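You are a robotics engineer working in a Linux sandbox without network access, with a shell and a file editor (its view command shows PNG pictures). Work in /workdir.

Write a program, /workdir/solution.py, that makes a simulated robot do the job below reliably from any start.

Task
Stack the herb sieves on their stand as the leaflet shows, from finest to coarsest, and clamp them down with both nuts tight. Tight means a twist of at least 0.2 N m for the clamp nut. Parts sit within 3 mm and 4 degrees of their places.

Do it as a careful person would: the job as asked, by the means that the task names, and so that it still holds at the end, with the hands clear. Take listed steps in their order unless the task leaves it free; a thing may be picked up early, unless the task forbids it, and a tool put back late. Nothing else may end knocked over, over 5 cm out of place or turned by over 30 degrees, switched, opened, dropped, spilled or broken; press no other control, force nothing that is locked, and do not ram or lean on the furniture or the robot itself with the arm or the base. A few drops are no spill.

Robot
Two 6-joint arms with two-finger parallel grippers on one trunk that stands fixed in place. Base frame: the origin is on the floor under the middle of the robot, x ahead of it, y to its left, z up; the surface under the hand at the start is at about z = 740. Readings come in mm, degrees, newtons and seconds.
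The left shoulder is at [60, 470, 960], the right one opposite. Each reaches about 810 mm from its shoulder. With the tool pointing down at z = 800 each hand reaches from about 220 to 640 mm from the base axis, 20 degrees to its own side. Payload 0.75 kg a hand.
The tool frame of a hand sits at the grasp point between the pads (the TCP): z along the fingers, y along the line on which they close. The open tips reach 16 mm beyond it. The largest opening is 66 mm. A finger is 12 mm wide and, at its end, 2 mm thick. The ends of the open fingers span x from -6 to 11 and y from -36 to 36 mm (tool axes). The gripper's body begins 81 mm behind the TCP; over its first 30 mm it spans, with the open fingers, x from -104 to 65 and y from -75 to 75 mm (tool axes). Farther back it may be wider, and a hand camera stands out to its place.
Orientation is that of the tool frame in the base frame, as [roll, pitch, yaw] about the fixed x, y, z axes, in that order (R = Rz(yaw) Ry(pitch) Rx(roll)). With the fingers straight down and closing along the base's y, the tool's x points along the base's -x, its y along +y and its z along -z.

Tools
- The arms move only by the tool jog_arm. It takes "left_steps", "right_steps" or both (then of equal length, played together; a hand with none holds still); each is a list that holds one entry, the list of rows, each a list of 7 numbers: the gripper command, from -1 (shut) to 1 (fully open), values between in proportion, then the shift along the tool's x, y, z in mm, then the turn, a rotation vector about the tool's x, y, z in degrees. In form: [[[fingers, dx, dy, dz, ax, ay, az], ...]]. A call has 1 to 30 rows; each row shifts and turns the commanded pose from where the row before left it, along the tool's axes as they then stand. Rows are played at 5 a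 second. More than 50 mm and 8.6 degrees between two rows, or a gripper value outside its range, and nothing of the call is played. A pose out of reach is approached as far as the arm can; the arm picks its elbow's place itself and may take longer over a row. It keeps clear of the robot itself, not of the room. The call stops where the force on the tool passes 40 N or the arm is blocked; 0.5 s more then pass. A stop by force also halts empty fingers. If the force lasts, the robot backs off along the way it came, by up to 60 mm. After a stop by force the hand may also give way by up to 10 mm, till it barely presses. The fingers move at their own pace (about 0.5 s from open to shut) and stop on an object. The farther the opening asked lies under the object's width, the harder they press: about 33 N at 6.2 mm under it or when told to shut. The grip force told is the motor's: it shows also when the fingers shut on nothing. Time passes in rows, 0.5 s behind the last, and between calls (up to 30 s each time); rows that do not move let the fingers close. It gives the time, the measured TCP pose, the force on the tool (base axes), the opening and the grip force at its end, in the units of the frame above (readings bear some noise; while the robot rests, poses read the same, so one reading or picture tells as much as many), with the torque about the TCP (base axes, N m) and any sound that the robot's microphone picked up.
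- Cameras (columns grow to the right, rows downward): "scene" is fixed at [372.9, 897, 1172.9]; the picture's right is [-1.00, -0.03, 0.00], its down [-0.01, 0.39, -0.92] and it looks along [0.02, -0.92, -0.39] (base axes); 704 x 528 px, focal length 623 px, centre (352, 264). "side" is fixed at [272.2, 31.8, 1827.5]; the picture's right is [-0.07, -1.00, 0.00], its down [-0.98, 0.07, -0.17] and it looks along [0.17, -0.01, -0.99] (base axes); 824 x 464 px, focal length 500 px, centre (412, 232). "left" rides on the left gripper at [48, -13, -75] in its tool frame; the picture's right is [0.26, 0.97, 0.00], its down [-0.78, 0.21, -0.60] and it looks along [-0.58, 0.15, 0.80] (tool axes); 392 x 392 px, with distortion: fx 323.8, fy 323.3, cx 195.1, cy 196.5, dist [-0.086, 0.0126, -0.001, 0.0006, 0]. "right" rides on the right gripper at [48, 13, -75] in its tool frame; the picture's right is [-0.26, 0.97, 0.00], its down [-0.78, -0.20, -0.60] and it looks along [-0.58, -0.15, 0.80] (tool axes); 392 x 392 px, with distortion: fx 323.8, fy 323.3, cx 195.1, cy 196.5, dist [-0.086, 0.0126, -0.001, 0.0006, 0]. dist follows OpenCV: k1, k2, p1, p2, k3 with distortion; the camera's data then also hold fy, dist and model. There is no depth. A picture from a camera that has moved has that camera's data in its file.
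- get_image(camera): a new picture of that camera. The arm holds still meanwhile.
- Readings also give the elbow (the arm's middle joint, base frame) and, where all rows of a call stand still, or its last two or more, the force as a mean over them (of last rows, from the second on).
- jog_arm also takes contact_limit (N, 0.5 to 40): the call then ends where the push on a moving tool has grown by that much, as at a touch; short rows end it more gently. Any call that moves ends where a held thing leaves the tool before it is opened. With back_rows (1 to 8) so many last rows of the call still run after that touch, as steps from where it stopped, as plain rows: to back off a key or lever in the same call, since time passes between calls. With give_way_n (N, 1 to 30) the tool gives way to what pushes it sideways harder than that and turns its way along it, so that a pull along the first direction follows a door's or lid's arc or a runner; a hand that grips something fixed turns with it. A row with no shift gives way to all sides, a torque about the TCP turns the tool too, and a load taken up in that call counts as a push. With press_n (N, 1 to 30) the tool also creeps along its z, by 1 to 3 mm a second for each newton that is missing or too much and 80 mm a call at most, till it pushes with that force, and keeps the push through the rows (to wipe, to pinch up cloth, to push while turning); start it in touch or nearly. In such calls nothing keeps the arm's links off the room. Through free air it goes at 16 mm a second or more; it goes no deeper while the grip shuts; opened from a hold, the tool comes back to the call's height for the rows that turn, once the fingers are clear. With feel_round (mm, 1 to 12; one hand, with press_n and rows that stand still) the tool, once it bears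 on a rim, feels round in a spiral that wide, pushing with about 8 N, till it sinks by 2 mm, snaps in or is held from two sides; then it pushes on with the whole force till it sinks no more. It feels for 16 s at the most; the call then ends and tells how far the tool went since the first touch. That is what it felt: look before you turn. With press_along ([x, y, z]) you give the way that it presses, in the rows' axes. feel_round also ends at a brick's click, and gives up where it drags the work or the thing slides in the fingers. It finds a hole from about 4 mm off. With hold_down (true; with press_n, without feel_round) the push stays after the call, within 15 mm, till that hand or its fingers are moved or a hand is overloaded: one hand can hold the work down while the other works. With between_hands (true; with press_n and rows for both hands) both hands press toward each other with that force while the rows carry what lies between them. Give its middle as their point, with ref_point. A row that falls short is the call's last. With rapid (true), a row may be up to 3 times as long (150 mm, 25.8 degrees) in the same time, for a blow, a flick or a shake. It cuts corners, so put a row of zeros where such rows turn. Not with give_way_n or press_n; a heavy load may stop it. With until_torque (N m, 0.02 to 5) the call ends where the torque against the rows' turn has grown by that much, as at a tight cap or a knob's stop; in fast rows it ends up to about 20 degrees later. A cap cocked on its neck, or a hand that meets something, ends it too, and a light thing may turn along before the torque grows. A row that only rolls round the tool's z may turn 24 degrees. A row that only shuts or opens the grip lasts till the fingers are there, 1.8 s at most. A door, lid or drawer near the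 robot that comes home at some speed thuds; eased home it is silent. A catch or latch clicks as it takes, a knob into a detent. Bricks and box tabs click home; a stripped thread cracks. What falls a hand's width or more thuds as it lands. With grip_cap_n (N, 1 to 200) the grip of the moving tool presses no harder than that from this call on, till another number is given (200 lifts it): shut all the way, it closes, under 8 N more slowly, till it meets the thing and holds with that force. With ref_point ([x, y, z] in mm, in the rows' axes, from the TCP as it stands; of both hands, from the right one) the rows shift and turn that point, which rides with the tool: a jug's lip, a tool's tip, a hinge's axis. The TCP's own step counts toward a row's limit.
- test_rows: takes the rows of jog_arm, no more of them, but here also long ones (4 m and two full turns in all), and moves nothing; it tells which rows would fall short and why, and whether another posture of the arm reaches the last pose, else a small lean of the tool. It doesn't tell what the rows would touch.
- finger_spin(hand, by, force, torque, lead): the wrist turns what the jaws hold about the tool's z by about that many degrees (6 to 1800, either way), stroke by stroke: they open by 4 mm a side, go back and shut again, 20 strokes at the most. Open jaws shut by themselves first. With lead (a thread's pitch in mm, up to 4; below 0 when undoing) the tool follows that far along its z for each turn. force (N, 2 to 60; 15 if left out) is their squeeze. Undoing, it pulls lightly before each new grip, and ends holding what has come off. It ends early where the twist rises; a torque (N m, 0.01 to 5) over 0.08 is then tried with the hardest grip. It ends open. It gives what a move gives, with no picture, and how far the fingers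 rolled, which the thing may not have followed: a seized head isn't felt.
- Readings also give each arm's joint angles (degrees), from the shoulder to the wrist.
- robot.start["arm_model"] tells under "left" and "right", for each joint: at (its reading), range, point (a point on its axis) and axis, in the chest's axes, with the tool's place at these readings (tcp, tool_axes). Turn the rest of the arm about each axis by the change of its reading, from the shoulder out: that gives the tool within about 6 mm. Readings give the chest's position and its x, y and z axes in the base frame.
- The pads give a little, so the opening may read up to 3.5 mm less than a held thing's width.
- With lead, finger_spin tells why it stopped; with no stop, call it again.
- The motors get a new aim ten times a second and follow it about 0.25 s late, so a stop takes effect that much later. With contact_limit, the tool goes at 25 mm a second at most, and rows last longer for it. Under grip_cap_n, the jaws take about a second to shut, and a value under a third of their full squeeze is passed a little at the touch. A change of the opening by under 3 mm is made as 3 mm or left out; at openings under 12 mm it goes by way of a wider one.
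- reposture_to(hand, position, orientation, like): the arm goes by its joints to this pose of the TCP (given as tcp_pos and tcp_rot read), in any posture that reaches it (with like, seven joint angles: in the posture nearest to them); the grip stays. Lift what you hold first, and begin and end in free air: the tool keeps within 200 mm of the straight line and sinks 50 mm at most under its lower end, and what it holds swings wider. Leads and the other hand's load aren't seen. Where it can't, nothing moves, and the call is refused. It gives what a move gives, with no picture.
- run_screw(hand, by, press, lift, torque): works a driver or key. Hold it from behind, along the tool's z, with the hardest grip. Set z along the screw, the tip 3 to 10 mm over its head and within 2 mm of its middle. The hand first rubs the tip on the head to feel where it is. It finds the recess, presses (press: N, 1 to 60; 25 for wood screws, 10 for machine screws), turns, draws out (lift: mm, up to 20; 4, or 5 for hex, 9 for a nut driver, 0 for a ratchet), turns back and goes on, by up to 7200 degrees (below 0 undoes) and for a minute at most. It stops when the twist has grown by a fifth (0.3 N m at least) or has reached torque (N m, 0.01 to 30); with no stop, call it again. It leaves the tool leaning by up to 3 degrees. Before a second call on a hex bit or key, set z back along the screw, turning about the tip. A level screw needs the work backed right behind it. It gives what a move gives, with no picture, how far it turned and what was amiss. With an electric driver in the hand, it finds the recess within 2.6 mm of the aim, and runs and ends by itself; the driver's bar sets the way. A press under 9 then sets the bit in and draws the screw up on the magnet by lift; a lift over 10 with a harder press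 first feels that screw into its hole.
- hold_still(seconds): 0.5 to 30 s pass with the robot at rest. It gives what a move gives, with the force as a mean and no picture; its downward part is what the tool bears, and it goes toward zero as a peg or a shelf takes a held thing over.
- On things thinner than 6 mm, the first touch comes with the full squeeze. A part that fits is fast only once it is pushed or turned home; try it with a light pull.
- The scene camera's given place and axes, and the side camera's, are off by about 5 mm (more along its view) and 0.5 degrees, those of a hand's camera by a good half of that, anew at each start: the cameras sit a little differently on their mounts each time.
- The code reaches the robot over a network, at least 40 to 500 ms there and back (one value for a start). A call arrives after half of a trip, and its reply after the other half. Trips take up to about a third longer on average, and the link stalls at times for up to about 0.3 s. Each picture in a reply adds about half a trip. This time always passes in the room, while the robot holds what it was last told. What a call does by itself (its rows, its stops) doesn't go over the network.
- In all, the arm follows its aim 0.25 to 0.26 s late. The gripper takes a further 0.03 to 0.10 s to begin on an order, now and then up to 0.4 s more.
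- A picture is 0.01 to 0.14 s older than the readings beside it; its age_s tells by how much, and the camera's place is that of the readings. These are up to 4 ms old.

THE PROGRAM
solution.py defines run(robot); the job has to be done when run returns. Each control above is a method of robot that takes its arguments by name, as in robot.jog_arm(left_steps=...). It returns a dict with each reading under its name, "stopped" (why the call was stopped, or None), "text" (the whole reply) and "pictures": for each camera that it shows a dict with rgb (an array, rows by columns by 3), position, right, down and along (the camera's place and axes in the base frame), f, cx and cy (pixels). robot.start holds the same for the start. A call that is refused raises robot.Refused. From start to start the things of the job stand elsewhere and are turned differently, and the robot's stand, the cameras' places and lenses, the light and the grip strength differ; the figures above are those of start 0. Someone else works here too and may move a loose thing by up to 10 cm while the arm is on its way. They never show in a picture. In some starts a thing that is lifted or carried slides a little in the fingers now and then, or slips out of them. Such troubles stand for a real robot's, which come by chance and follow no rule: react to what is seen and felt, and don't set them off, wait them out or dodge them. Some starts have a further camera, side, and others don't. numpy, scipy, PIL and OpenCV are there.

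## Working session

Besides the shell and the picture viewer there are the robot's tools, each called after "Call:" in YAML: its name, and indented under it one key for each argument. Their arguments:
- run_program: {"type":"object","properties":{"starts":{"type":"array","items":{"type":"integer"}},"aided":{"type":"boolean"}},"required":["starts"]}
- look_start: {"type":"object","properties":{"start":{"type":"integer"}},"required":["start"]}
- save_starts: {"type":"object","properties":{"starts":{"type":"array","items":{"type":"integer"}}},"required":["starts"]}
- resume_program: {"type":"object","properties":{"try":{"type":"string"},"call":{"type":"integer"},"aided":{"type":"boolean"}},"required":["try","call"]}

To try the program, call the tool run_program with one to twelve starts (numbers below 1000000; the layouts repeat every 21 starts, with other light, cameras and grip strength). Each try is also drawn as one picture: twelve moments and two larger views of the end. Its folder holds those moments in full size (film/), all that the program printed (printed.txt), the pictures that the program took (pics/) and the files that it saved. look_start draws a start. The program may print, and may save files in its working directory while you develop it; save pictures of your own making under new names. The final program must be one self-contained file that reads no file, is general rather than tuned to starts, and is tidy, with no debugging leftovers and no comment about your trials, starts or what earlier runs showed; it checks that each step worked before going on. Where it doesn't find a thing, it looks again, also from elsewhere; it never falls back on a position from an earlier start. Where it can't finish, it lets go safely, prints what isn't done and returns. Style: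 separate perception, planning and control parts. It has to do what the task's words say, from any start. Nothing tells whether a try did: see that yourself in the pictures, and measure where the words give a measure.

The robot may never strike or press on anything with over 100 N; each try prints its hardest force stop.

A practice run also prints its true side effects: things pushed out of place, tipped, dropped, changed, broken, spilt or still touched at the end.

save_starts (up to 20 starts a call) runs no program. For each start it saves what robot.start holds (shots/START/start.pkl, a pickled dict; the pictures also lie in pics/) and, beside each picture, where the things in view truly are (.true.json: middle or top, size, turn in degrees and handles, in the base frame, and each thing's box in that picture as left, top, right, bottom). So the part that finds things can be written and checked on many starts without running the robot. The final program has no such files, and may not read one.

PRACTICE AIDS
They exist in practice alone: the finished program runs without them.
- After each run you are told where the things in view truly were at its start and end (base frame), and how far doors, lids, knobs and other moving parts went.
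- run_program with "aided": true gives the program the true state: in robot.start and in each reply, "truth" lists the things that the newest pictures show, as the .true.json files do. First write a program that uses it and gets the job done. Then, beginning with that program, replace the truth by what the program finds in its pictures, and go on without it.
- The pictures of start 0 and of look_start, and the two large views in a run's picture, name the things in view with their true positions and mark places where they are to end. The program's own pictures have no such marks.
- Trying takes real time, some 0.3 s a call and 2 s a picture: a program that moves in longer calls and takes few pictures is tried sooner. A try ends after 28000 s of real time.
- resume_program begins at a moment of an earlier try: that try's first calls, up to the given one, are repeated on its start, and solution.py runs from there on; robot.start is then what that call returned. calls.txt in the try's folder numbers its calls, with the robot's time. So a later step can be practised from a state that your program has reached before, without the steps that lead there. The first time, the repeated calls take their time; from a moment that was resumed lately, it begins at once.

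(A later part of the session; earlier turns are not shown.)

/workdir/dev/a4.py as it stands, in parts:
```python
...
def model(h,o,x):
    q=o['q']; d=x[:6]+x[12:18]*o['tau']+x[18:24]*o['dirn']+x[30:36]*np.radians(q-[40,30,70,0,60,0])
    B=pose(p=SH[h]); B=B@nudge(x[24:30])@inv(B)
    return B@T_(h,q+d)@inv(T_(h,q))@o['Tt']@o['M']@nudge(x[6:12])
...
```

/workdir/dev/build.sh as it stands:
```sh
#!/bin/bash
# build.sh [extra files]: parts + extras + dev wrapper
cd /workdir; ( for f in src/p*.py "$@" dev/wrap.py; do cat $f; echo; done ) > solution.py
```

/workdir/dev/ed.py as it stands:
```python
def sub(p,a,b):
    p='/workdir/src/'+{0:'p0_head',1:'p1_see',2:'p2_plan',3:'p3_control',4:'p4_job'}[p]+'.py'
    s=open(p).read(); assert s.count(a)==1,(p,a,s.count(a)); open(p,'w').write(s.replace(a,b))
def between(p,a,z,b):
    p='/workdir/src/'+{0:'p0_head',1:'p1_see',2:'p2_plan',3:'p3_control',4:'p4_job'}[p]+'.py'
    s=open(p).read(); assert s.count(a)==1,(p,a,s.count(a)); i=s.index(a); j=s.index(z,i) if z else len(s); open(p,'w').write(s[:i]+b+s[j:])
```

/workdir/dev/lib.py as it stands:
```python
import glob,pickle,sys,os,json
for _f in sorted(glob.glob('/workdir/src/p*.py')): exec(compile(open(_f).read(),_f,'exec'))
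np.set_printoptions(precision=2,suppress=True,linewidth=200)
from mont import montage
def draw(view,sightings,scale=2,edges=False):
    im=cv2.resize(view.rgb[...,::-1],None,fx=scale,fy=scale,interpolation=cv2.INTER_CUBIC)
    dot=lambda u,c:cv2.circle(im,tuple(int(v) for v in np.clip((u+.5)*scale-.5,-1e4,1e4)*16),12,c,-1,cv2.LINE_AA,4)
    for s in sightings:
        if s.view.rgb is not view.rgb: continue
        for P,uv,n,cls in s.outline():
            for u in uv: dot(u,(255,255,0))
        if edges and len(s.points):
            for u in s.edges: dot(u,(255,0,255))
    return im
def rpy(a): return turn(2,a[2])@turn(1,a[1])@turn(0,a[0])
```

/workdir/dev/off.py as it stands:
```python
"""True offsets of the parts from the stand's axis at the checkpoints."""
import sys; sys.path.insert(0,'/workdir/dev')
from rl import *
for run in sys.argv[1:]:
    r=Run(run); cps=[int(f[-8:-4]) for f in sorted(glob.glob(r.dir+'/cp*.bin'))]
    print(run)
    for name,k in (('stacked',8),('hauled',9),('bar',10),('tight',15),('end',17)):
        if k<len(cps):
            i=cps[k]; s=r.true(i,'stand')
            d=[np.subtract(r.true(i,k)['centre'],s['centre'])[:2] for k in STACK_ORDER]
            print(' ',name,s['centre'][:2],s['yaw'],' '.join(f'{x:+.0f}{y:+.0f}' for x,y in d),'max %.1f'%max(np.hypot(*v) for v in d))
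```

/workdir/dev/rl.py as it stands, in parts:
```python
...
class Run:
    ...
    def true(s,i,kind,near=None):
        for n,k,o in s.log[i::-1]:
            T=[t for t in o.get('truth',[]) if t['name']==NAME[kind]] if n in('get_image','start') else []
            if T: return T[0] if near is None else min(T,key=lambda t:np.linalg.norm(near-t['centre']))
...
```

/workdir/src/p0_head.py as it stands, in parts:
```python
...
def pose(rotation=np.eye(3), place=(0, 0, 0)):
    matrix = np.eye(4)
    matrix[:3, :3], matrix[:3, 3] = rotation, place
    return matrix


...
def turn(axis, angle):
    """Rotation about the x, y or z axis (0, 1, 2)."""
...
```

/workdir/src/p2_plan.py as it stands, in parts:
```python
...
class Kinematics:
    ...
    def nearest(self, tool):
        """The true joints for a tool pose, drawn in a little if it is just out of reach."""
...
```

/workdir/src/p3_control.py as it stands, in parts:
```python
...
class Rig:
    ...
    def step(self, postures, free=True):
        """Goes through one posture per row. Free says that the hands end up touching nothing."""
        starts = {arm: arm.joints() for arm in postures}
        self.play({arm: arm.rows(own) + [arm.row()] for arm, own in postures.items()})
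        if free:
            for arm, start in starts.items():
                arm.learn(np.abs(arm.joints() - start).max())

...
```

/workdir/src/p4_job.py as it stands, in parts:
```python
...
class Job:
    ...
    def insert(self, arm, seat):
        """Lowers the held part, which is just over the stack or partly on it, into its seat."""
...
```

View /tmp/m.png

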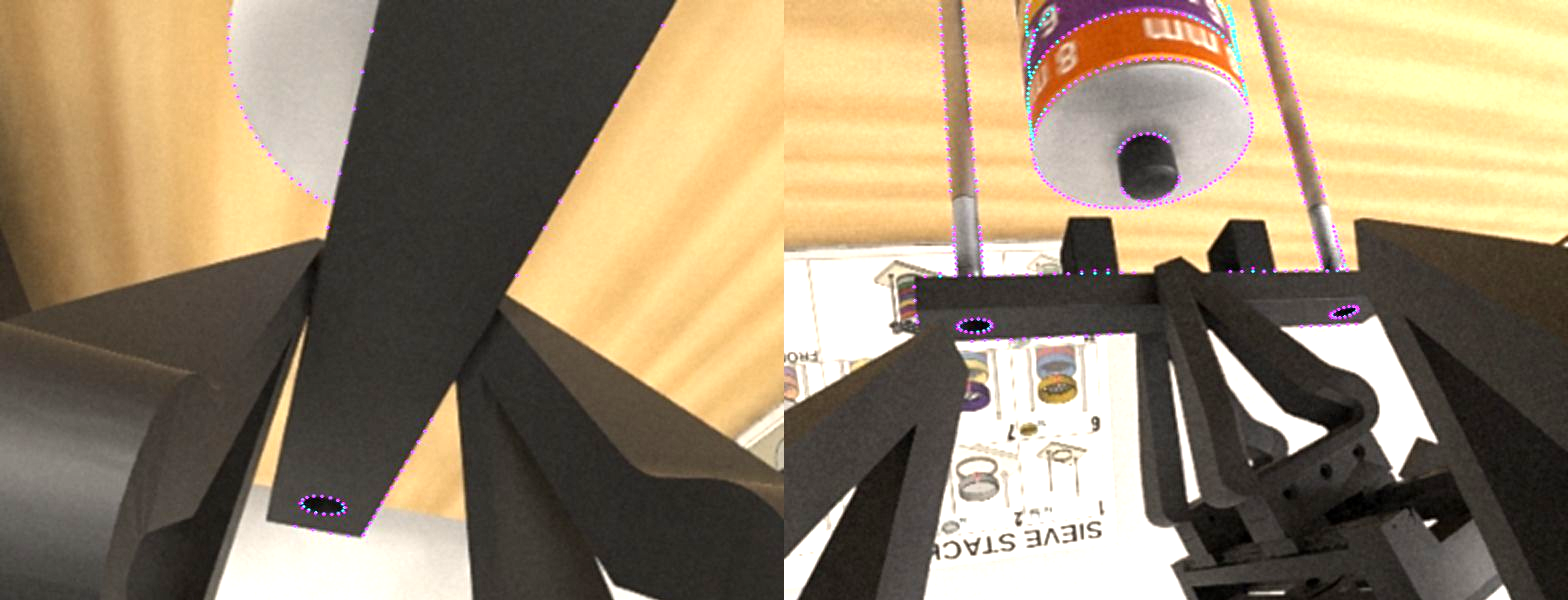

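```bash
cd /workdir && cat > /tmp/e.py <<'E'
import sys; sys.path.insert(0,'/workdir/dev')
from ed import *
between(3,'''        """Sinks to a goal and circles''',"        self.step({arm: postures + ",'''        """Sinks to a goal, circling and swaying ever wider, so that a held part that bears on an edge finds its hole."""
        start, postures = arm.tool(), []
        for t in np.linspace(0, 1, 29)[1:]:
            tool, sway = between(start, goal, min(1.0, 2.5 * t)), 0.6 * radius * t * math.sin(4 * math.pi * t)
            aside = radius * t * turn(2, 3 * 360 * t)[:3, 0]
            postures.append(arm.model.nearest(pose((turn(2, sway) @ tool)[:3, :3], tool[:3, 3] + aside)))
''')
E
python3 /tmp/e.py; dev/build.sh; python3 dev/dry.py end 0 | cut -c1-300
```

```text
0 [223, 1615] carry bar left 0 [400. 200.]; haul [375.   0.] [(90, 50), (90, 50)]; bar left 20 0; nut left 0 0; nut right 0 0; haul [570. -20.] [(90, 50), (90, 50)]
```

Call:
run_program:
  starts: [1,2,3,5,6,10]
  aided: true

```text
start 1: the program ran to its end; ended at 1191 s after 820 calls; force stops 0; side effects: none; picture: runs/029_start1/film.png
truly, at the start (base frame, mm): catch pan middle [348.0, -248.0, 753.0], turned -172.0 degrees; green sieve middle [355.0, 24.0, 753.0], turned -48.0 degrees; red sieve middle [337.0, 168.0, 753.0], turned -49.0 degrees; blue sieve middle [650.0, -183.0, 753.0], turned -166.0 degrees; yellow sieve middle [727.0, 233.0, 753.0], turned 84.0 degrees; purple sieve middle [621.0, 154.0, 753.0], turned -174.0 degrees; orange sieve middle [349.0, -382.0, 753.0], turned -34.0 degrees; sieve lid middle [626.0, -299.0, 753.0], turned -92.0 degrees; clamp bar middle [372.0, -132.0, 755.0], turned 155.0 degrees; clamp nut middle [514.0, 354.0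, 749.0], turned -29.0 degrees; clamp nut middle [572.0, -427.0, 749.0], turned -87.0 degrees; sieve stand middle [570.0, -20.0, 847.0], turned -90.0 degrees
truly, at the end (base frame, mm): catch pan middle [570.0, -13.0, 772.0], turned -105.0 degrees; green sieve middle [570.0, -13.0, 791.0], turned -142.0 degrees; red sieve middle [570.0, -13.0, 810.0], turned -103.0 degrees; blue sieve middle [570.0, -13.0, 829.0], turned 169.0 degrees; yellow sieve middle [570.0, -14.0, 848.0], turned 82.0 degrees; purple sieve middle [570.0, -14.0, 867.0], turned -132.0 degrees; orange sieve middle [570.0, -14.0, 886.0], turned 56.0 degrees; sieve lid middle [571.0, -15.0, 905.0], turned -38.0 degrees; clamp bar middle [570.0, -14.0, 917.0], turned 89.0 degrees; clamp nut middle [570.0, 51.0, 942.0], turned -112.0 degrees; clamp nut middle [568.0, -77.0, 941.0], turned -60.0 degrees
446   ! the nut has moved
606   ! a nut does not show on its rod
The sieves are stacked and clamped.
calls 820 pics 237 cpu 120

start 2: the program ran to its end; ended at 1408 s after 937 calls; force stops 2, the hardest at 47 N; side effects: none; picture: runs/029_start2/film.png
truly, at the start (base frame, mm): catch pan middle [324.0, -124.0, 753.0], turned -150.0 degrees; green sieve middle [320.0, 238.0, 753.0], turned 168.0 degrees; red sieve middle [412.0, 426.0, 753.0], turned 42.0 degrees; blue sieve middle [434.0, -393.0, 753.0], turned 66.0 degrees; yellow sieve middle [641.0, 330.0, 753.0], turned -109.0 degrees; purple sieve middle [674.0, 194.0, 753.0], turned -169.0 degrees; orange sieve middle [321.0, 56.0, 753.0], turned 58.0 degrees; sieve lid middle [591.0, -227.0, 753.0], turned 108.0 degrees; clamp bar middle [420.0, 71.0, 755.0], turned -88.0 degrees; clamp nut middle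 [523.0, 320.0, 749.0], turned -60.0 degrees; clamp nut middle [610.0, 84.0, 749.0], turned 88.0 degrees; sieve stand middle [520.0, 80.0, 847.0], turned -90.0 degrees
truly, at the end (base frame, mm): catch pan middle [395.0, -93.0, 772.0], turned -34.0 degrees; green sieve middle [395.0, -93.0, 791.0], turned 85.0 degrees; red sieve middle [395.0, -92.0, 810.0], turned -51.0 degrees; blue sieve middle [396.0, -93.0, 829.0], turned 163.0 degrees; yellow sieve middle [396.0, -94.0, 848.0], turned -140.0 degrees; purple sieve middle [397.0, -94.0, 867.0], turned -155.0 degrees; orange sieve middle [397.0, -95.0, 886.0], turned 143.0 degrees; sieve lid middle [398.0, -95.0, 905.0], turned 149.0 degrees; clamp bar middle [406.0, -97.0, 917.0], turned -106.0 degrees; clamp nut middle [523.0, 320.0, 749.0], turned -60.0 degrees; clamp nut middle [610.0, 84.0, 749.0], turned 88.0 degrees; sieve stand middle [395.0, -94.0, 847.0], turned -96.0 degrees
611   ! the bar does not go in
683   ! the bar does not go in
884   ! an arm cannot reach far enough
887   ! a move was stopped: stopped in row 5 (right hand): the force on the tool passed its limit at 44 N (the readings are from after the stop); the commanded pose is now the measured one
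890   ! a move was stopped: stopped in row 2 (right hand): the force on the tool passed its limit at 47 N (the readings are from after the stop); the commanded pose is now the measured one
935   ! the bar is not to be found
Stopped because the bar is not to be found. Not done: fit the bar, fit the left nut, fit the right nut, run the left nut down, tighten the right nut, tighten the left nut, put the stand back, check the stack, take the hands away.
calls 937 pics 310 cpu 161

start 3: the program ran to its end; ended at 1462 s after 802 calls; force stops 0; side effects: none; picture: runs/029_start3/film.png
truly, at the start (base frame, mm): catch pan middle [269.0, -20.0, 753.0], turned 38.0 degrees; green sieve middle [447.0, 277.0, 753.0], turned -3.0 degrees; red sieve middle [406.0, 509.0, 753.0], turned 54.0 degrees; blue sieve middle [427.0, -259.0, 753.0], turned 122.0 degrees; yellow sieve middle [600.0, 323.0, 753.0], turned 144.0 degrees; purple sieve middle [577.0, 193.0, 753.0], turned 126.0 degrees; orange sieve middle [558.0, -142.0, 753.0], turned 123.0 degrees; sieve lid middle [584.0, -400.0, 753.0], turned -37.0 degrees; clamp bar middle [411.0, 58.0, 755.0], turned -103.0 degrees; clamp nut middle [372.0, 287.0, 749.0], turned 84.0 degrees; clamp nut middle [284.0, -270.0, 749.0], turned 71.0 degrees; sieve stand middle [520.0, 30.0, 847.0], turned -90.0 degrees
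truly, at the end (base frame, mm): catch pan middle [516.0, 24.0, 772.0], turned -157.0 degrees; green sieve middle [517.0, 23.0, 791.0], turned -81.0 degrees; red sieve middle [517.0, 23.0, 810.0], turned -57.0 degrees; blue sieve middle [518.0, 24.0, 829.0], turned -158.0 degrees; yellow sieve middle [518.0, 24.0, 848.0], turned 105.0 degrees; purple sieve middle [518.0, 24.0, 867.0], turned 133.0 degrees; orange sieve middle [518.0, 23.0, 886.0], turned 58.0 degrees; sieve lid middle [518.0, 23.0, 905.0], turned 44.0 degrees; clamp bar middle [518.0, 23.0, 917.0], turned -89.0 degrees; clamp nut middle [516.0, 88.0, 942.0], turned 8.0 degrees; clamp nut middle [518.0, -40.0, 942.0], turned 147.0 degrees
The sieves are stacked and clamped.
calls 802 pics 231 cpu 136

start 5: the program ran to its end; ended at 1610 s after 836 calls; force stops 0; side effects: none; picture: runs/029_start5/film.png
truly, at the start (base frame, mm): catch pan middle [405.0, -459.0, 753.0], turned -168.0 degrees; green sieve middle [387.0, -208.0, 753.0], turned -124.0 degrees; red sieve middle [446.0, 274.0, 753.0], turned -72.0 degrees; blue sieve middle [620.0, -418.0, 753.0], turned 175.0 degrees; yellow sieve middle [479.0, 121.0, 753.0], turned 179.0 degrees; purple sieve middle [536.0, -8.0, 753.0], turned -114.0 degrees; orange sieve middle [360.0, -335.0, 753.0], turned 150.0 degrees; sieve lid middle [493.0, -578.0, 753.0], turned -89.0 degrees; clamp bar middle [653.0, -165.0, 755.0], turned -103.0 degrees; clamp nut middle [386.0, 4.0, 749.0], turned -66.0 degrees; clamp nut middle [618.0, -292.0, 749.0], turned -114.0 degrees; sieve stand middle [520.0, -170.0, 847.0], turned -90.0 degrees
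truly, at the end (base frame, mm): catch pan middle [519.0, -162.0, 772.0], turned -79.0 degrees; green sieve middle [520.0, -162.0, 791.0], turned -69.0 degrees; red sieve middle [520.0, -162.0, 810.0], turned -141.0 degrees; blue sieve middle [520.0, -163.0, 829.0], turned -122.0 degrees; yellow sieve middle [520.0, -163.0, 848.0], turned 100.0 degrees; purple sieve middle [521.0, -164.0, 867.0], turned -126.0 degrees; orange sieve middle [521.0, -163.0, 886.0], turned 178.0 degrees; sieve lid middle [520.0, -163.0, 905.0], turned -21.0 degrees; clamp bar middle [520.0, -163.0, 917.0], turned -93.0 degrees; clamp nut middle [522.0, -98.0, 942.0], turned -123.0 degrees; clamp nut middle [515.0, -226.0, 941.0], turned -120.0 degrees; cooling coil middle [340.0, 750.0, 793.0], turned -90.0 degrees; sieve stand middle [519.0, -162.0, 847.0], turned -93.0 degrees; tall tripod middle [535.0, 665.0, 789.0], turned -90.0 degrees; parts block middle [340.0, 750.0, 750.0], turned -90.0 degrees
The sieves are stacked and clamped.
calls 836 pics 231 cpu 158

start 6: the program ran to its end; ended at 125 s after 51 calls; force stops 0; side effects: none; picture: runs/029_start6/film.png
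truly, at the start (base frame, mm): catch pan middle [670.0, -123.0, 753.0], turned 94.0 degrees; green sieve middle [489.0, -18.0, 753.0], turned 100.0 degrees; red sieve middle [374.0, 161.0, 753.0], turned -52.0 degrees; blue sieve middle [594.0, -368.0, 753.0], turned -60.0 degrees; yellow sieve middle [650.0, 98.0, 753.0], turned -161.0 degrees; purple sieve middle [342.0, -50.0, 753.0], turned 20.0 degrees; orange sieve middle [382.0, -326.0, 753.0], turned -83.0 degrees; sieve lid middle [385.0, -481.0, 753.0], turned 159.0 degrees; clamp bar middle [362.0, -201.0, 755.0], turned -177.0 degrees; clamp nut middle [569.0, -30.0, 749.0], turned 24.0 degrees; clamp nut middle [305.0, -146.0, 749.0], turned 64.0 degrees; sieve stand middle [520.0, -170.0, 847.0], turned -90.0 degrees
truly, at the end (base frame, mm): catch pan middle [670.0, -123.0, 753.0], turned 94.0 degrees; green sieve middle [489.0, -18.0, 753.0], turned 100.0 degrees; red sieve middle [374.0, 161.0, 753.0], turned -52.0 degrees; blue sieve middle [594.0, -368.0, 753.0], turned -60.0 degrees; yellow sieve middle [650.0, 98.0, 753.0], turned -161.0 degrees; purple sieve middle [342.0, -50.0, 753.0], turned 20.0 degrees; orange sieve middle [382.0, -326.0, 753.0], turned -83.0 degrees; sieve lid middle [385.0, -481.0, 753.0], turned 159.0 degrees; clamp bar middle [362.0, -201.0, 755.0], turned -177.0 degrees; clamp nut middle [569.0, -30.0, 749.0], turned 24.0 degrees; clamp nut middle [305.0, -146.0, 749.0], turned 64.0 degrees; sieve stand middle [520.0, -170.0, 847.0], turned -90.0 degrees; cooling coil middle [340.0, 750.0, 793.0], turned -90.0 degrees; tall tripod middle [535.0, 665.0, 789.0], turned -90.0 degrees; parts block middle [340.0, 750.0, 750.0], turned -90.0 degrees
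49   ! no hand can bring the pan to its place
49   ! no hand can bring the pan to its place
49   ! no hand can bring the pan to its place
49   ! no hand can bring the pan to its place
49   ! no hand can bring the pan to its place
49   ! no hand can bring the pan to its place
Stopped because no hand can bring the pan to its place. Not done: stack the pan, stack the green sieve, stack the red sieve, stack the blue sieve, stack the yellow sieve, stack the purple sieve, stack the orange sieve, stack the lid, draw the stand near, fit the bar, fit the left nut, fit the right nut, run the left nut down, tighten the right nut, tighten the left nut, put the stand back, check the stack, take the hands away.
calls 51 pics 26 cpu 121

start 10: the program ran to its end; ended at 1416 s after 862 calls; force stops 0; side effects: none; picture: runs/029_start10/film.png
truly, at the start (base frame, mm): catch pan middle [378.0, -319.0, 753.0], turned -68.0 degrees; green sieve middle [385.0, 6.0, 753.0], turned 20.0 degrees; red sieve middle [391.0, 191.0, 753.0], turned 80.0 degrees; blue sieve middle [574.0, -215.0, 753.0], turned 176.0 degrees; yellow sieve middle [522.0, 318.0, 753.0], turned 38.0 degrees; purple sieve middle [673.0, 117.0, 753.0], turned 88.0 degrees; orange sieve middle [488.0, -520.0, 753.0], turned 82.0 degrees; sieve lid middle [673.0, -241.0, 753.0], turned 92.0 degrees; clamp bar middle [415.0, -173.0, 755.0], turned 38.0 degrees; clamp nut middle [420.0, 105.0, 749.0], turned -158.0 degrees; clamp nut middle [598.0, -443.0, 749.0], turned -168.0 degrees; sieve stand middle [570.0, -70.0, 847.0], turned -90.0 degrees
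truly, at the end (base frame, mm): catch pan middle [571.0, -67.0, 772.0], turned 160.0 degrees; green sieve middle [572.0, -67.0, 791.0], turned 53.0 degrees; red sieve middle [572.0, -67.0, 810.0], turned 179.0 degrees; blue sieve middle [572.0, -67.0, 829.0], turned 109.0 degrees; yellow sieve middle [572.0, -67.0, 848.0], turned 2.0 degrees; purple sieve middle [572.0, -67.0, 867.0], turned 126.0 degrees; orange sieve middle [573.0, -67.0, 886.0], turned -165.0 degrees; sieve lid middle [573.0, -68.0, 905.0], turned 91.0 degrees; clamp bar middle [572.0, -68.0, 917.0], turned 88.0 degrees; clamp nut middle [573.0, -3.0, 942.0], turned 119.0 degrees; clamp nut middle [569.0, -131.0, 941.0], turned -167.0 degrees
184   ! the blue has moved
The sieves are stacked and clamped.
calls 862 pics 231 cpu 153
```

```bash
cd /workdir; python3 dev/off.py 029_start1 029_start3 029_start5 029_start10 029_start2 | grep -E "start|stacked|end"; for s in 1 3 5 10; do echo == $s; awk '/# haul/{f=1} f' runs/029_start$s/report.txt | grep -E "# +(in|draw|haul|bar|nut|!)" | awk '/# +in/{printf "%s ",$4; next} /draw/{printf "d[%s %s %s] ",$4,$5,$6; next} {printf "| %s ",$3}'; echo; done;  awk '/# bar/{f=1} f' runs/029_start2/report.txt | head -42 | cut -c1-120
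```

```text
029_start1
  stacked [570.0, -20.0] -90.0 +0+0 +1+1 +1+1 +0+0 -1+0 +0+0 +0+0 +1-1 max 1.4
  end [569.0, -13.0] -91.0 +1+0 +1+0 +1+0 +1+0 +1-1 +1-1 +1-1 +2-2 max 2.8
029_start3
  stacked [520.0, 30.0] -90.0 -1+0 +0-1 +1+0 +1+0 +1+1 +1+1 +0+0 -1+0 max 1.4
  end [517.0, 24.0] -89.0 -1+0 +0-1 +0-1 +1+0 +1+0 +1+0 +1-1 +1-1 max 1.4
029_start5
  stacked [520.0, -170.0] -90.0 +1+0 +1+0 +0+1 +1+1 +1+0 +1+0 +0+0 +0+1 max 1.4
  end [519.0, -162.0] -93.0 +0+0 +1+0 +1+0 +1-1 +1-1 +2-2 +2-1 +1-1 max 2.8
029_start10
  stacked [570.0, -70.0] -90.0 +0+0 +1+0 +1+0 +1+1 +1+0 +1+0 +1+0 +1+0 max 1.4
  end [571.0, -67.0] -92.0 +0+0 +1+0 +1+0 +1+0 +1+0 +1+0 +2+0 +2-1 max 2.2
029_start2
  stacked [520.0, 80.0] -90.0 +0+1 +0+0 +0+0 +0+0 +0+1 +0+1 +1+0 +1+0 max 1.0
== 1
| haul d[[-2.5 -2.3 0.] d[[ 0.6 -1.1] | bar 40.1 21.2 -0.7 | nut | ! | nut 32.1 8.6 2.9 | nut 29.0 9.9 2.2 | ! | haul d[[11.2 -4. 0.] d[[ 0.8 -2.9] d[[-1.2 -2. 0.] 
== 3
| haul d[[-0.6 -2.9 0.] d[[ 2.1 -1.2] d[[ 1.8 -1.5] d[[ 2.1 -1.8] | bar 42.7 21.8 -0.7 | nut 25.6 3.2 | nut 24.7 7.3 0.8 | haul d[[13.9 2.4 0.] d[[ 2. 1.] 
== 5
| haul d[[ 5.5 -0.9] d[[ 4.1 -0.9] d[[ 1. 0.] | bar 38.3 25.3 1.2 | nut 28.1 0.8 | nut 24.1 7.9 0.3 | haul d[[10.3 -7.1 0.] d[[2.3 0.3 0.] | haul d[[ 2.4 -8.5] d[[-0. -6.4 0.] d[[-2.3 -3.7 0.] d[[-2.6 -3.8 0.] 
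== 10
| haul d[[-0.4 1.2 0.] | bar 44.1 24.7 1.5 | nut 28.9 8.0 2.5 | nut 23.0 9.7 0.8 | haul d[[10.6 -8.5 0.] d[[ 1.6 -3.7] d[[-2.3 -1.2 0.] d[[-2. -1.1 0.] | haul d[[-0.7 -4.2 0.] d[[-0.5 -3.1 0.] d[[-0.6 -3. 0.] d[[-0.8 -2.6 0.] 
413 # bar right 28 0
417  confirm bar 80/81 all 80/81 | err [-4.2  2.1 -1.2] at [584.0, -113.0, 755.0] tilt 0
426  stand stand 112/120 all 308/407 | err [-4.9  1.4  0. ] at [381.0, 4.0, 847.0] tilt 0
431  held bar 31/46 all 402/506 rel [ -4.    0.  207.7] lean 0.2 | err [-3.   1.1  0.2] tilt 0
431 #   in 45.8 [-0.2  3.8 45.7 -0.2  0.1  1.4]
436  held bar 48/48 all 422/517 rel [  2.1  -0.4 201.1] lean 0.6 | err [-0.9 -0.4 -0.4] tilt 0
443  held bar 32/45 all 399/501 rel [ -3.3   2.3 197.1] lean 1.1 | err [-3.9  2.2  0.6] tilt 1
452  held bar 49/50 all 425/507 rel [  3.1  -2.2 196.1] lean 1.2 | err [-1.2  0.  -0.4] tilt 1
458  held bar 50/50 all 419/505 rel [ -0.2  -0.1 196.5] lean 0.1 | err [-1.2 -0.  -1. ] tilt 0
461  held bar 46/47 all 409/500 rel [  0.5   2.5 187.4] lean 5.8 | err [-1.5  0.  -1.2] tilt 6
461 #   in 31.9 [ 2.7 -0.4 25.4  0.4 -5.8 -0.5]
464  held bar 47/47 all 421/506 rel [  0.8  -1.2 198.8] lean 0.7 | err [-1.3 -0.  -0.7] tilt 0
474  held bar 41/47 all 418/501 rel [ -1.   -0.6 194.9] lean 0.4 | err [-1.  -0.5 -0.6] tilt 1
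477  held bar 36/51 all 393/502 rel [  0.   -0.8 193.8] lean 2.3 | err [-0.7 -0.1 -2.7] tilt 0
487  held bar 31/45 all 407/496 rel [ -3.7   2.2 199.7] lean 2.0 | err [-3.8  0.7  0.2] tilt 2
490  held bar 47/47 all 420/505 rel [  1.4   0.6 189.2] lean 4.1 | err [-1.7 -0.4 -0.4] tilt 4
490 #   in 31.7 [ 0.8 -1.5 27.2 -0.4 -4.1 -1.3]
495  held bar 27/45 all 395/504 rel [ -1.8   1.  202.8] lean 0.1 | err [-2.6  1.   0.3] tilt 0
506  held bar 46/47 all 427/507 rel [  0.3  -0.6 194.5] lean 0.2 | err [-1.6  0.4 -1. ] tilt 0
509  held bar 45/46 all 418/508 rel [ -1.6   2.5 186.1] lean 4.4 | err [-1.7  0.4 -0.4] tilt 4
509 #   in 29.0 [ 2.6  1.8 24.1 -0.1 -4.4  0.1]
512  held bar 46/46 all 431/509 rel [ -0.7   0.3 202.5] lean 0.4 | err [-1.6  0.4 -1. ] tilt 0
520  held bar 46/46 all 439/514 rel [ -0.5  -0.2 196.1] lean 0.5 | err [-1.3 -0.2 -0.4] tilt 0
523  held bar 46/46 all 425/507 rel [  1.3   2.6 188.9] lean 4.4 | err [-2.   0.5 -0.6] tilt 4
523 #   in 31.8 [ 2.8 -1.1 26.9 -0.7 -4.4 -0.9]
526  held bar 44/44 all 434/514 rel [ -0.6   0.7 202.3] lean 0.4 | err [-1.4 -0.3 -1.2] tilt 1
529  held bar 43/43 all 442/513 rel [  0.1  -0.2 196.5] lean 0.3 | err [-1.8  0.  -1. ] tilt 0
532  held bar 38/45 all 374/508 rel [  0.7   5.1 186.7] lean 4.6 | err [-0.8  2.1 -1.8] tilt 6
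532 #   in 29.5 [ 5.4 -0.4 24.7 -1.7 -4.3 -0.4]
535  held bar 35/46 all 412/508 rel [ -0.3   7.5 202.9] lean 1.9 | err [-0.9 10.2 -0.6] tilt 2
546  held bar 38/45 all 442/527 rel [ -0.  -9. 197.] lean 0.7 | err [-2.  -0.1 -0.5] tilt 1
557  held bar 46/46 all 438/514 rel [ -0.4   0.4 196.4] lean 2.6 | err [-1.4 -0.3 -0.2] tilt 3
567  held bar 35/45 all 403/513 rel [ -2.3  11.2 196.9] lean 4.8 | err [-1.4 11.1  0.3] tilt 5
570  held bar 40/46 all 258/528 rel [ -1.7  -7.1 193. ] lean 12.5 | err [11.   4.4 -3.9] tilt 12
570 #   in 44.6 [-6.9  0.8 31.  -2.5 12.2  2.9]
574  held bar 45/46 all 465/600 rel [-10.7  -1.8 204.2] lean 2.0 | err [-1.4  0.3 -1.3] tilt 3
582  held bar 45/46 all 480/594 rel [ -1.3  -0.1 197.6] lean 0.2 | err [-2.3 -0.  -0.9] tilt 1
592  held bar 45/46 all 485/592 rel [  0.3   0.2 195.3] lean 0.1 | err [-2.8  0.3 -1.2] tilt 1
595  held bar 45/45 all 483/588 rel [ -0.9   0.4 189.7] lean 3.7 | err [-3.3  0.5 -0.8] tilt 4
595 #   in 31.8 [ 0.3  1.2 27.7 -0.1 -3.7  0.3]
598  held bar 45/45 all 486/591 rel [  0.   -1.1 201.7] lean 0.2 | err [-3.1 -0.  -0.8] tilt 1
608  held bar 45/45 all 486/591 rel [  0.3   0.4 196.5] lean 0.7 | err [-3.7  0.4 -1. ] tilt 1
```

```bash
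cd /workdir && python3 - <<'E'
import cv2,numpy as np
ims=[np.clip(cv2.imread(f'/workdir/runs/029_start2/r0{i}_held_bar.jpg').astype(float)*1.4,0,255).astype(np.uint8)[:560] for i in (443,458,461)]
cv2.imwrite('/tmp/m.png',cv2.resize(np.vstack(ims),None,fx=.85,fy=.85,interpolation=cv2.INTER_AREA))
E
```

```text
(no output)
```

View /tmp/m.png

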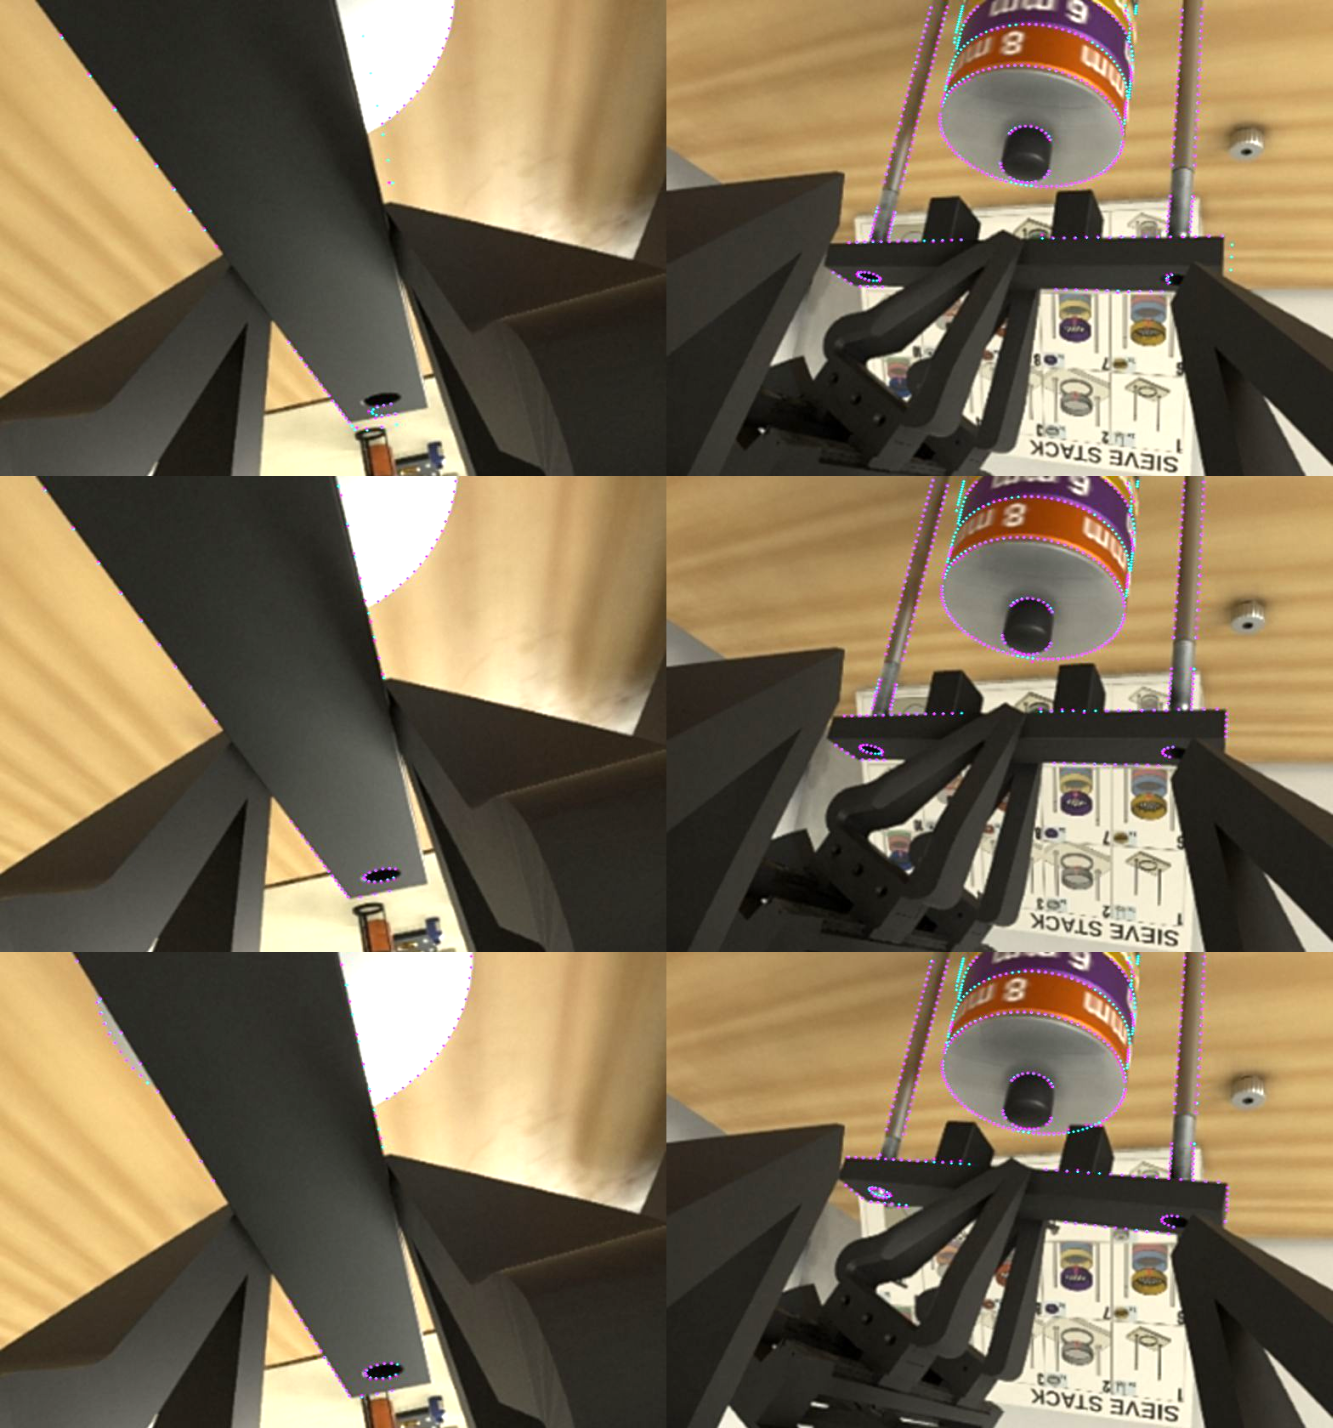

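```bash
cd /workdir && sed -i "s/(('stacked',8),('hauled',9),('bar',10),('tight',15),('end',17))/(('stacked',8),('hauled',9),('bar',10),('nuts',12),('run',13),('tight1',14),('tight',15),('end',17))/" dev/off.py && python3 dev/off.py 029_start1 029_start5 029_start10 029_start3 029_start2; python3 - <<'E'
import sys; sys.path.insert(0,'/workdir/dev')
from rl import *
r=Run('029_start2')
for i in (431,461,490,523,570,595,611,700): 
    s=r.true(i,'stand'); print(i,s['centre'],s['yaw'],s['tilt'],r.true(i,'bar')['yaw'],[np.subtract(r.true(i,k)['centre'],s['centre'])[:2].tolist() for k in ('red','purple','lid')])
E
```

```text
029_start1
  stacked [570.0, -20.0] -90.0 +0+0 +1+1 +1+1 +0+0 -1+0 +0+0 +0+0 +1-1 max 1.4
  hauled [370.0, 7.0] -88.0 +0+0 +1+0 +1+0 +0+0 +0+0 +0+0 +1+0 +1-1 max 1.4
  bar [370.0, 7.0] -88.0 +0+0 +1+0 +1+0 +0+0 +0+0 +0+0 +1+0 +1-1 max 1.4
  nuts [370.0, 7.0] -88.0 +0+0 +1+0 +1+0 +0+0 +0+0 +1-1 +1+0 +1-1 max 1.4
  run [371.0, 7.0] -88.0 +0+0 +0+0 +0+0 +0+0 +0+0 +0+0 +0+0 +1-1 max 1.4
  tight1 [372.0, 6.0] -88.0 +0+0 +1+1 +1+0 +0+0 +0-1 +0-1 +0-1 +1-1 max 1.4
  tight [372.0, 6.0] -88.0 +0+0 +1+1 +1+0 +0+0 +0-1 +1-1 +1-1 +1-1 max 1.4
  end [569.0, -13.0] -91.0 +1+0 +1+0 +1+0 +1+0 +1-1 +1-1 +1-1 +2-2 max 2.8
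029_start5
  stacked [520.0, -170.0] -90.0 +1+0 +1+0 +0+1 +1+1 +1+0 +1+0 +0+0 +0+1 max 1.4
  hauled [375.0, 4.0] -87.0 +1+0 +2+0 +1+1 +2+0 +2+0 +2-1 +2+0 +1+0 max 2.2
  bar [375.0, 4.0] -87.0 +1+0 +2+0 +1+1 +2+0 +2+0 +2-1 +2+0 +1+0 max 2.2
  nuts [375.0, 4.0] -87.0 +1+0 +2+0 +1+1 +2+0 +2+0 +2-1 +2+0 +1+0 max 2.2
  run [376.0, 4.0] -88.0 +1+1 +1+1 +1+1 +2+1 +2+0 +2+0 +2+0 +1+1 max 2.2
  tight1 [378.0, 3.0] -87.0 +1+0 +2+0 +1+1 +2+0 +2-1 +3-1 +2-1 +1-1 max 3.2
  tight [378.0, 3.0] -87.0 +1+1 +2+0 +1+1 +2+0 +2-1 +3-1 +2-1 +2-1 max 3.2
  end [519.0, -162.0] -93.0 +0+0 +1+0 +1+0 +1-1 +1-1 +2-2 +2-1 +1-1 max 2.8
029_start10
  stacked [570.0, -70.0] -90.0 +0+0 +1+0 +1+0 +1+1 +1+0 +1+0 +1+0 +1+0 max 1.4
  hauled [374.0, 3.0] -87.0 +1+0 +1+0 +1+0 +1+1 +2+0 +1+0 +1+0 +2+0 max 2.0
  bar [374.0, 3.0] -87.0 +1+0 +1+0 +1+0 +1+1 +2+0 +1+0 +1+0 +2+0 max 2.0
  nuts [374.0, 3.0] -87.0 +1+0 +1+0 +1+0 +1+0 +2+0 +1+0 +1+0 +2+0 max 2.0
  run [375.0, 3.0] -87.0 +0+0 +1+0 +1+0 +1+1 +1+0 +1+0 +1+0 +2+0 max 2.0
  tight1 [375.0, 3.0] -87.0 +1+0 +1-1 +1-1 +2+0 +2+0 +2-1 +2-1 +3-1 max 3.2
  tight [376.0, 3.0] -87.0 +0+0 +1-1 +1-1 +1+0 +1+0 +1-1 +2-1 +2-1 max 2.2
  end [571.0, -67.0] -92.0 +0+0 +1+0 +1+0 +1+0 +1+0 +1+0 +2+0 +2-1 max 2.2
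029_start3
  stacked [520.0, 30.0] -90.0 -1+0 +0-1 +1+0 +1+0 +1+1 +1+1 +0+0 -1+0 max 1.4
  hauled [374.0, 1.0] -93.0 +0+0 +0-1 +1+0 +1+0 +2+1 +2+0 +1+0 +1+0 max 2.2
  bar [374.0, 1.0] -93.0 +0+0 +0-1 +1+0 +1+0 +2+1 +2+0 +1+0 +1+0 max 2.2
  nuts [374.0, 1.0] -93.0 +0+0 +0-1 +1+0 +1+0 +2+1 +2+0 +1+0 +1+0 max 2.2
  run [377.0, 2.0] -95.0 +0+0 +0-1 +1-1 +1+0 +1+0 +1+0 +1-1 +1-1 max 1.4
  tight1 [377.0, 2.0] -95.0 +0-1 +0-1 +1-1 +1-1 +1+0 +2-1 +1-1 +1-1 max 2.2
  tight [377.0, 2.0] -95.0 +0-1 +0-1 +1-1 +1-1 +1+0 +2-1 +1-2 +1-1 max 2.2
  end [517.0, 24.0] -89.0 -1+0 +0-1 +0-1 +1+0 +1+0 +1+0 +1-1 +1-1 max 1.4
029_start2
  stacked [520.0, 80.0] -90.0 +0+1 +0+0 +0+0 +0+0 +0+1 +0+1 +1+0 +1+0 max 1.0
  hauled [381.0, 4.0] -92.0 +0+1 +0+1 +0+0 +0+0 +1+0 +2+1 +2+0 +3-1 max 3.2
431 [381.0, 4.0, 847.0] -92.0 0 -92.0 [[0.0, 0.0], [2.0, 1.0], [3.0, -1.0]]
461 [381.0, 4.0, 847.0] -92.0 0 -93.0 [[0.0, 0.0], [2.0, 1.0], [3.0, -1.0]]
490 [381.0, 4.0, 847.0] -92.0 0 -94.0 [[0.0, 0.0], [2.0, 1.0], [3.0, -1.0]]
523 [381.0, 4.0, 847.0] -92.0 0 -94.0 [[0.0, 0.0], [2.0, 1.0], [3.0, -1.0]]
570 [392.0, -5.0, 847.0] -102.0 0 -93.0 [[1.0, -1.0], [3.0, -1.0], [5.0, -2.0]]
595 [392.0, -5.0, 847.0] -102.0 0 -104.0 [[1.0, -1.0], [3.0, -1.0], [4.0, -2.0]]
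611 [392.0, -5.0, 847.0] -102.0 0 -105.0 [[1.0, -1.0], [3.0, -1.0], [4.0, -2.0]]
700 [392.0, -5.0, 847.0] -102.0 0 -100.0 [[1.0, -1.0], [3.0, -1.0], [4.0, -2.0]]
```

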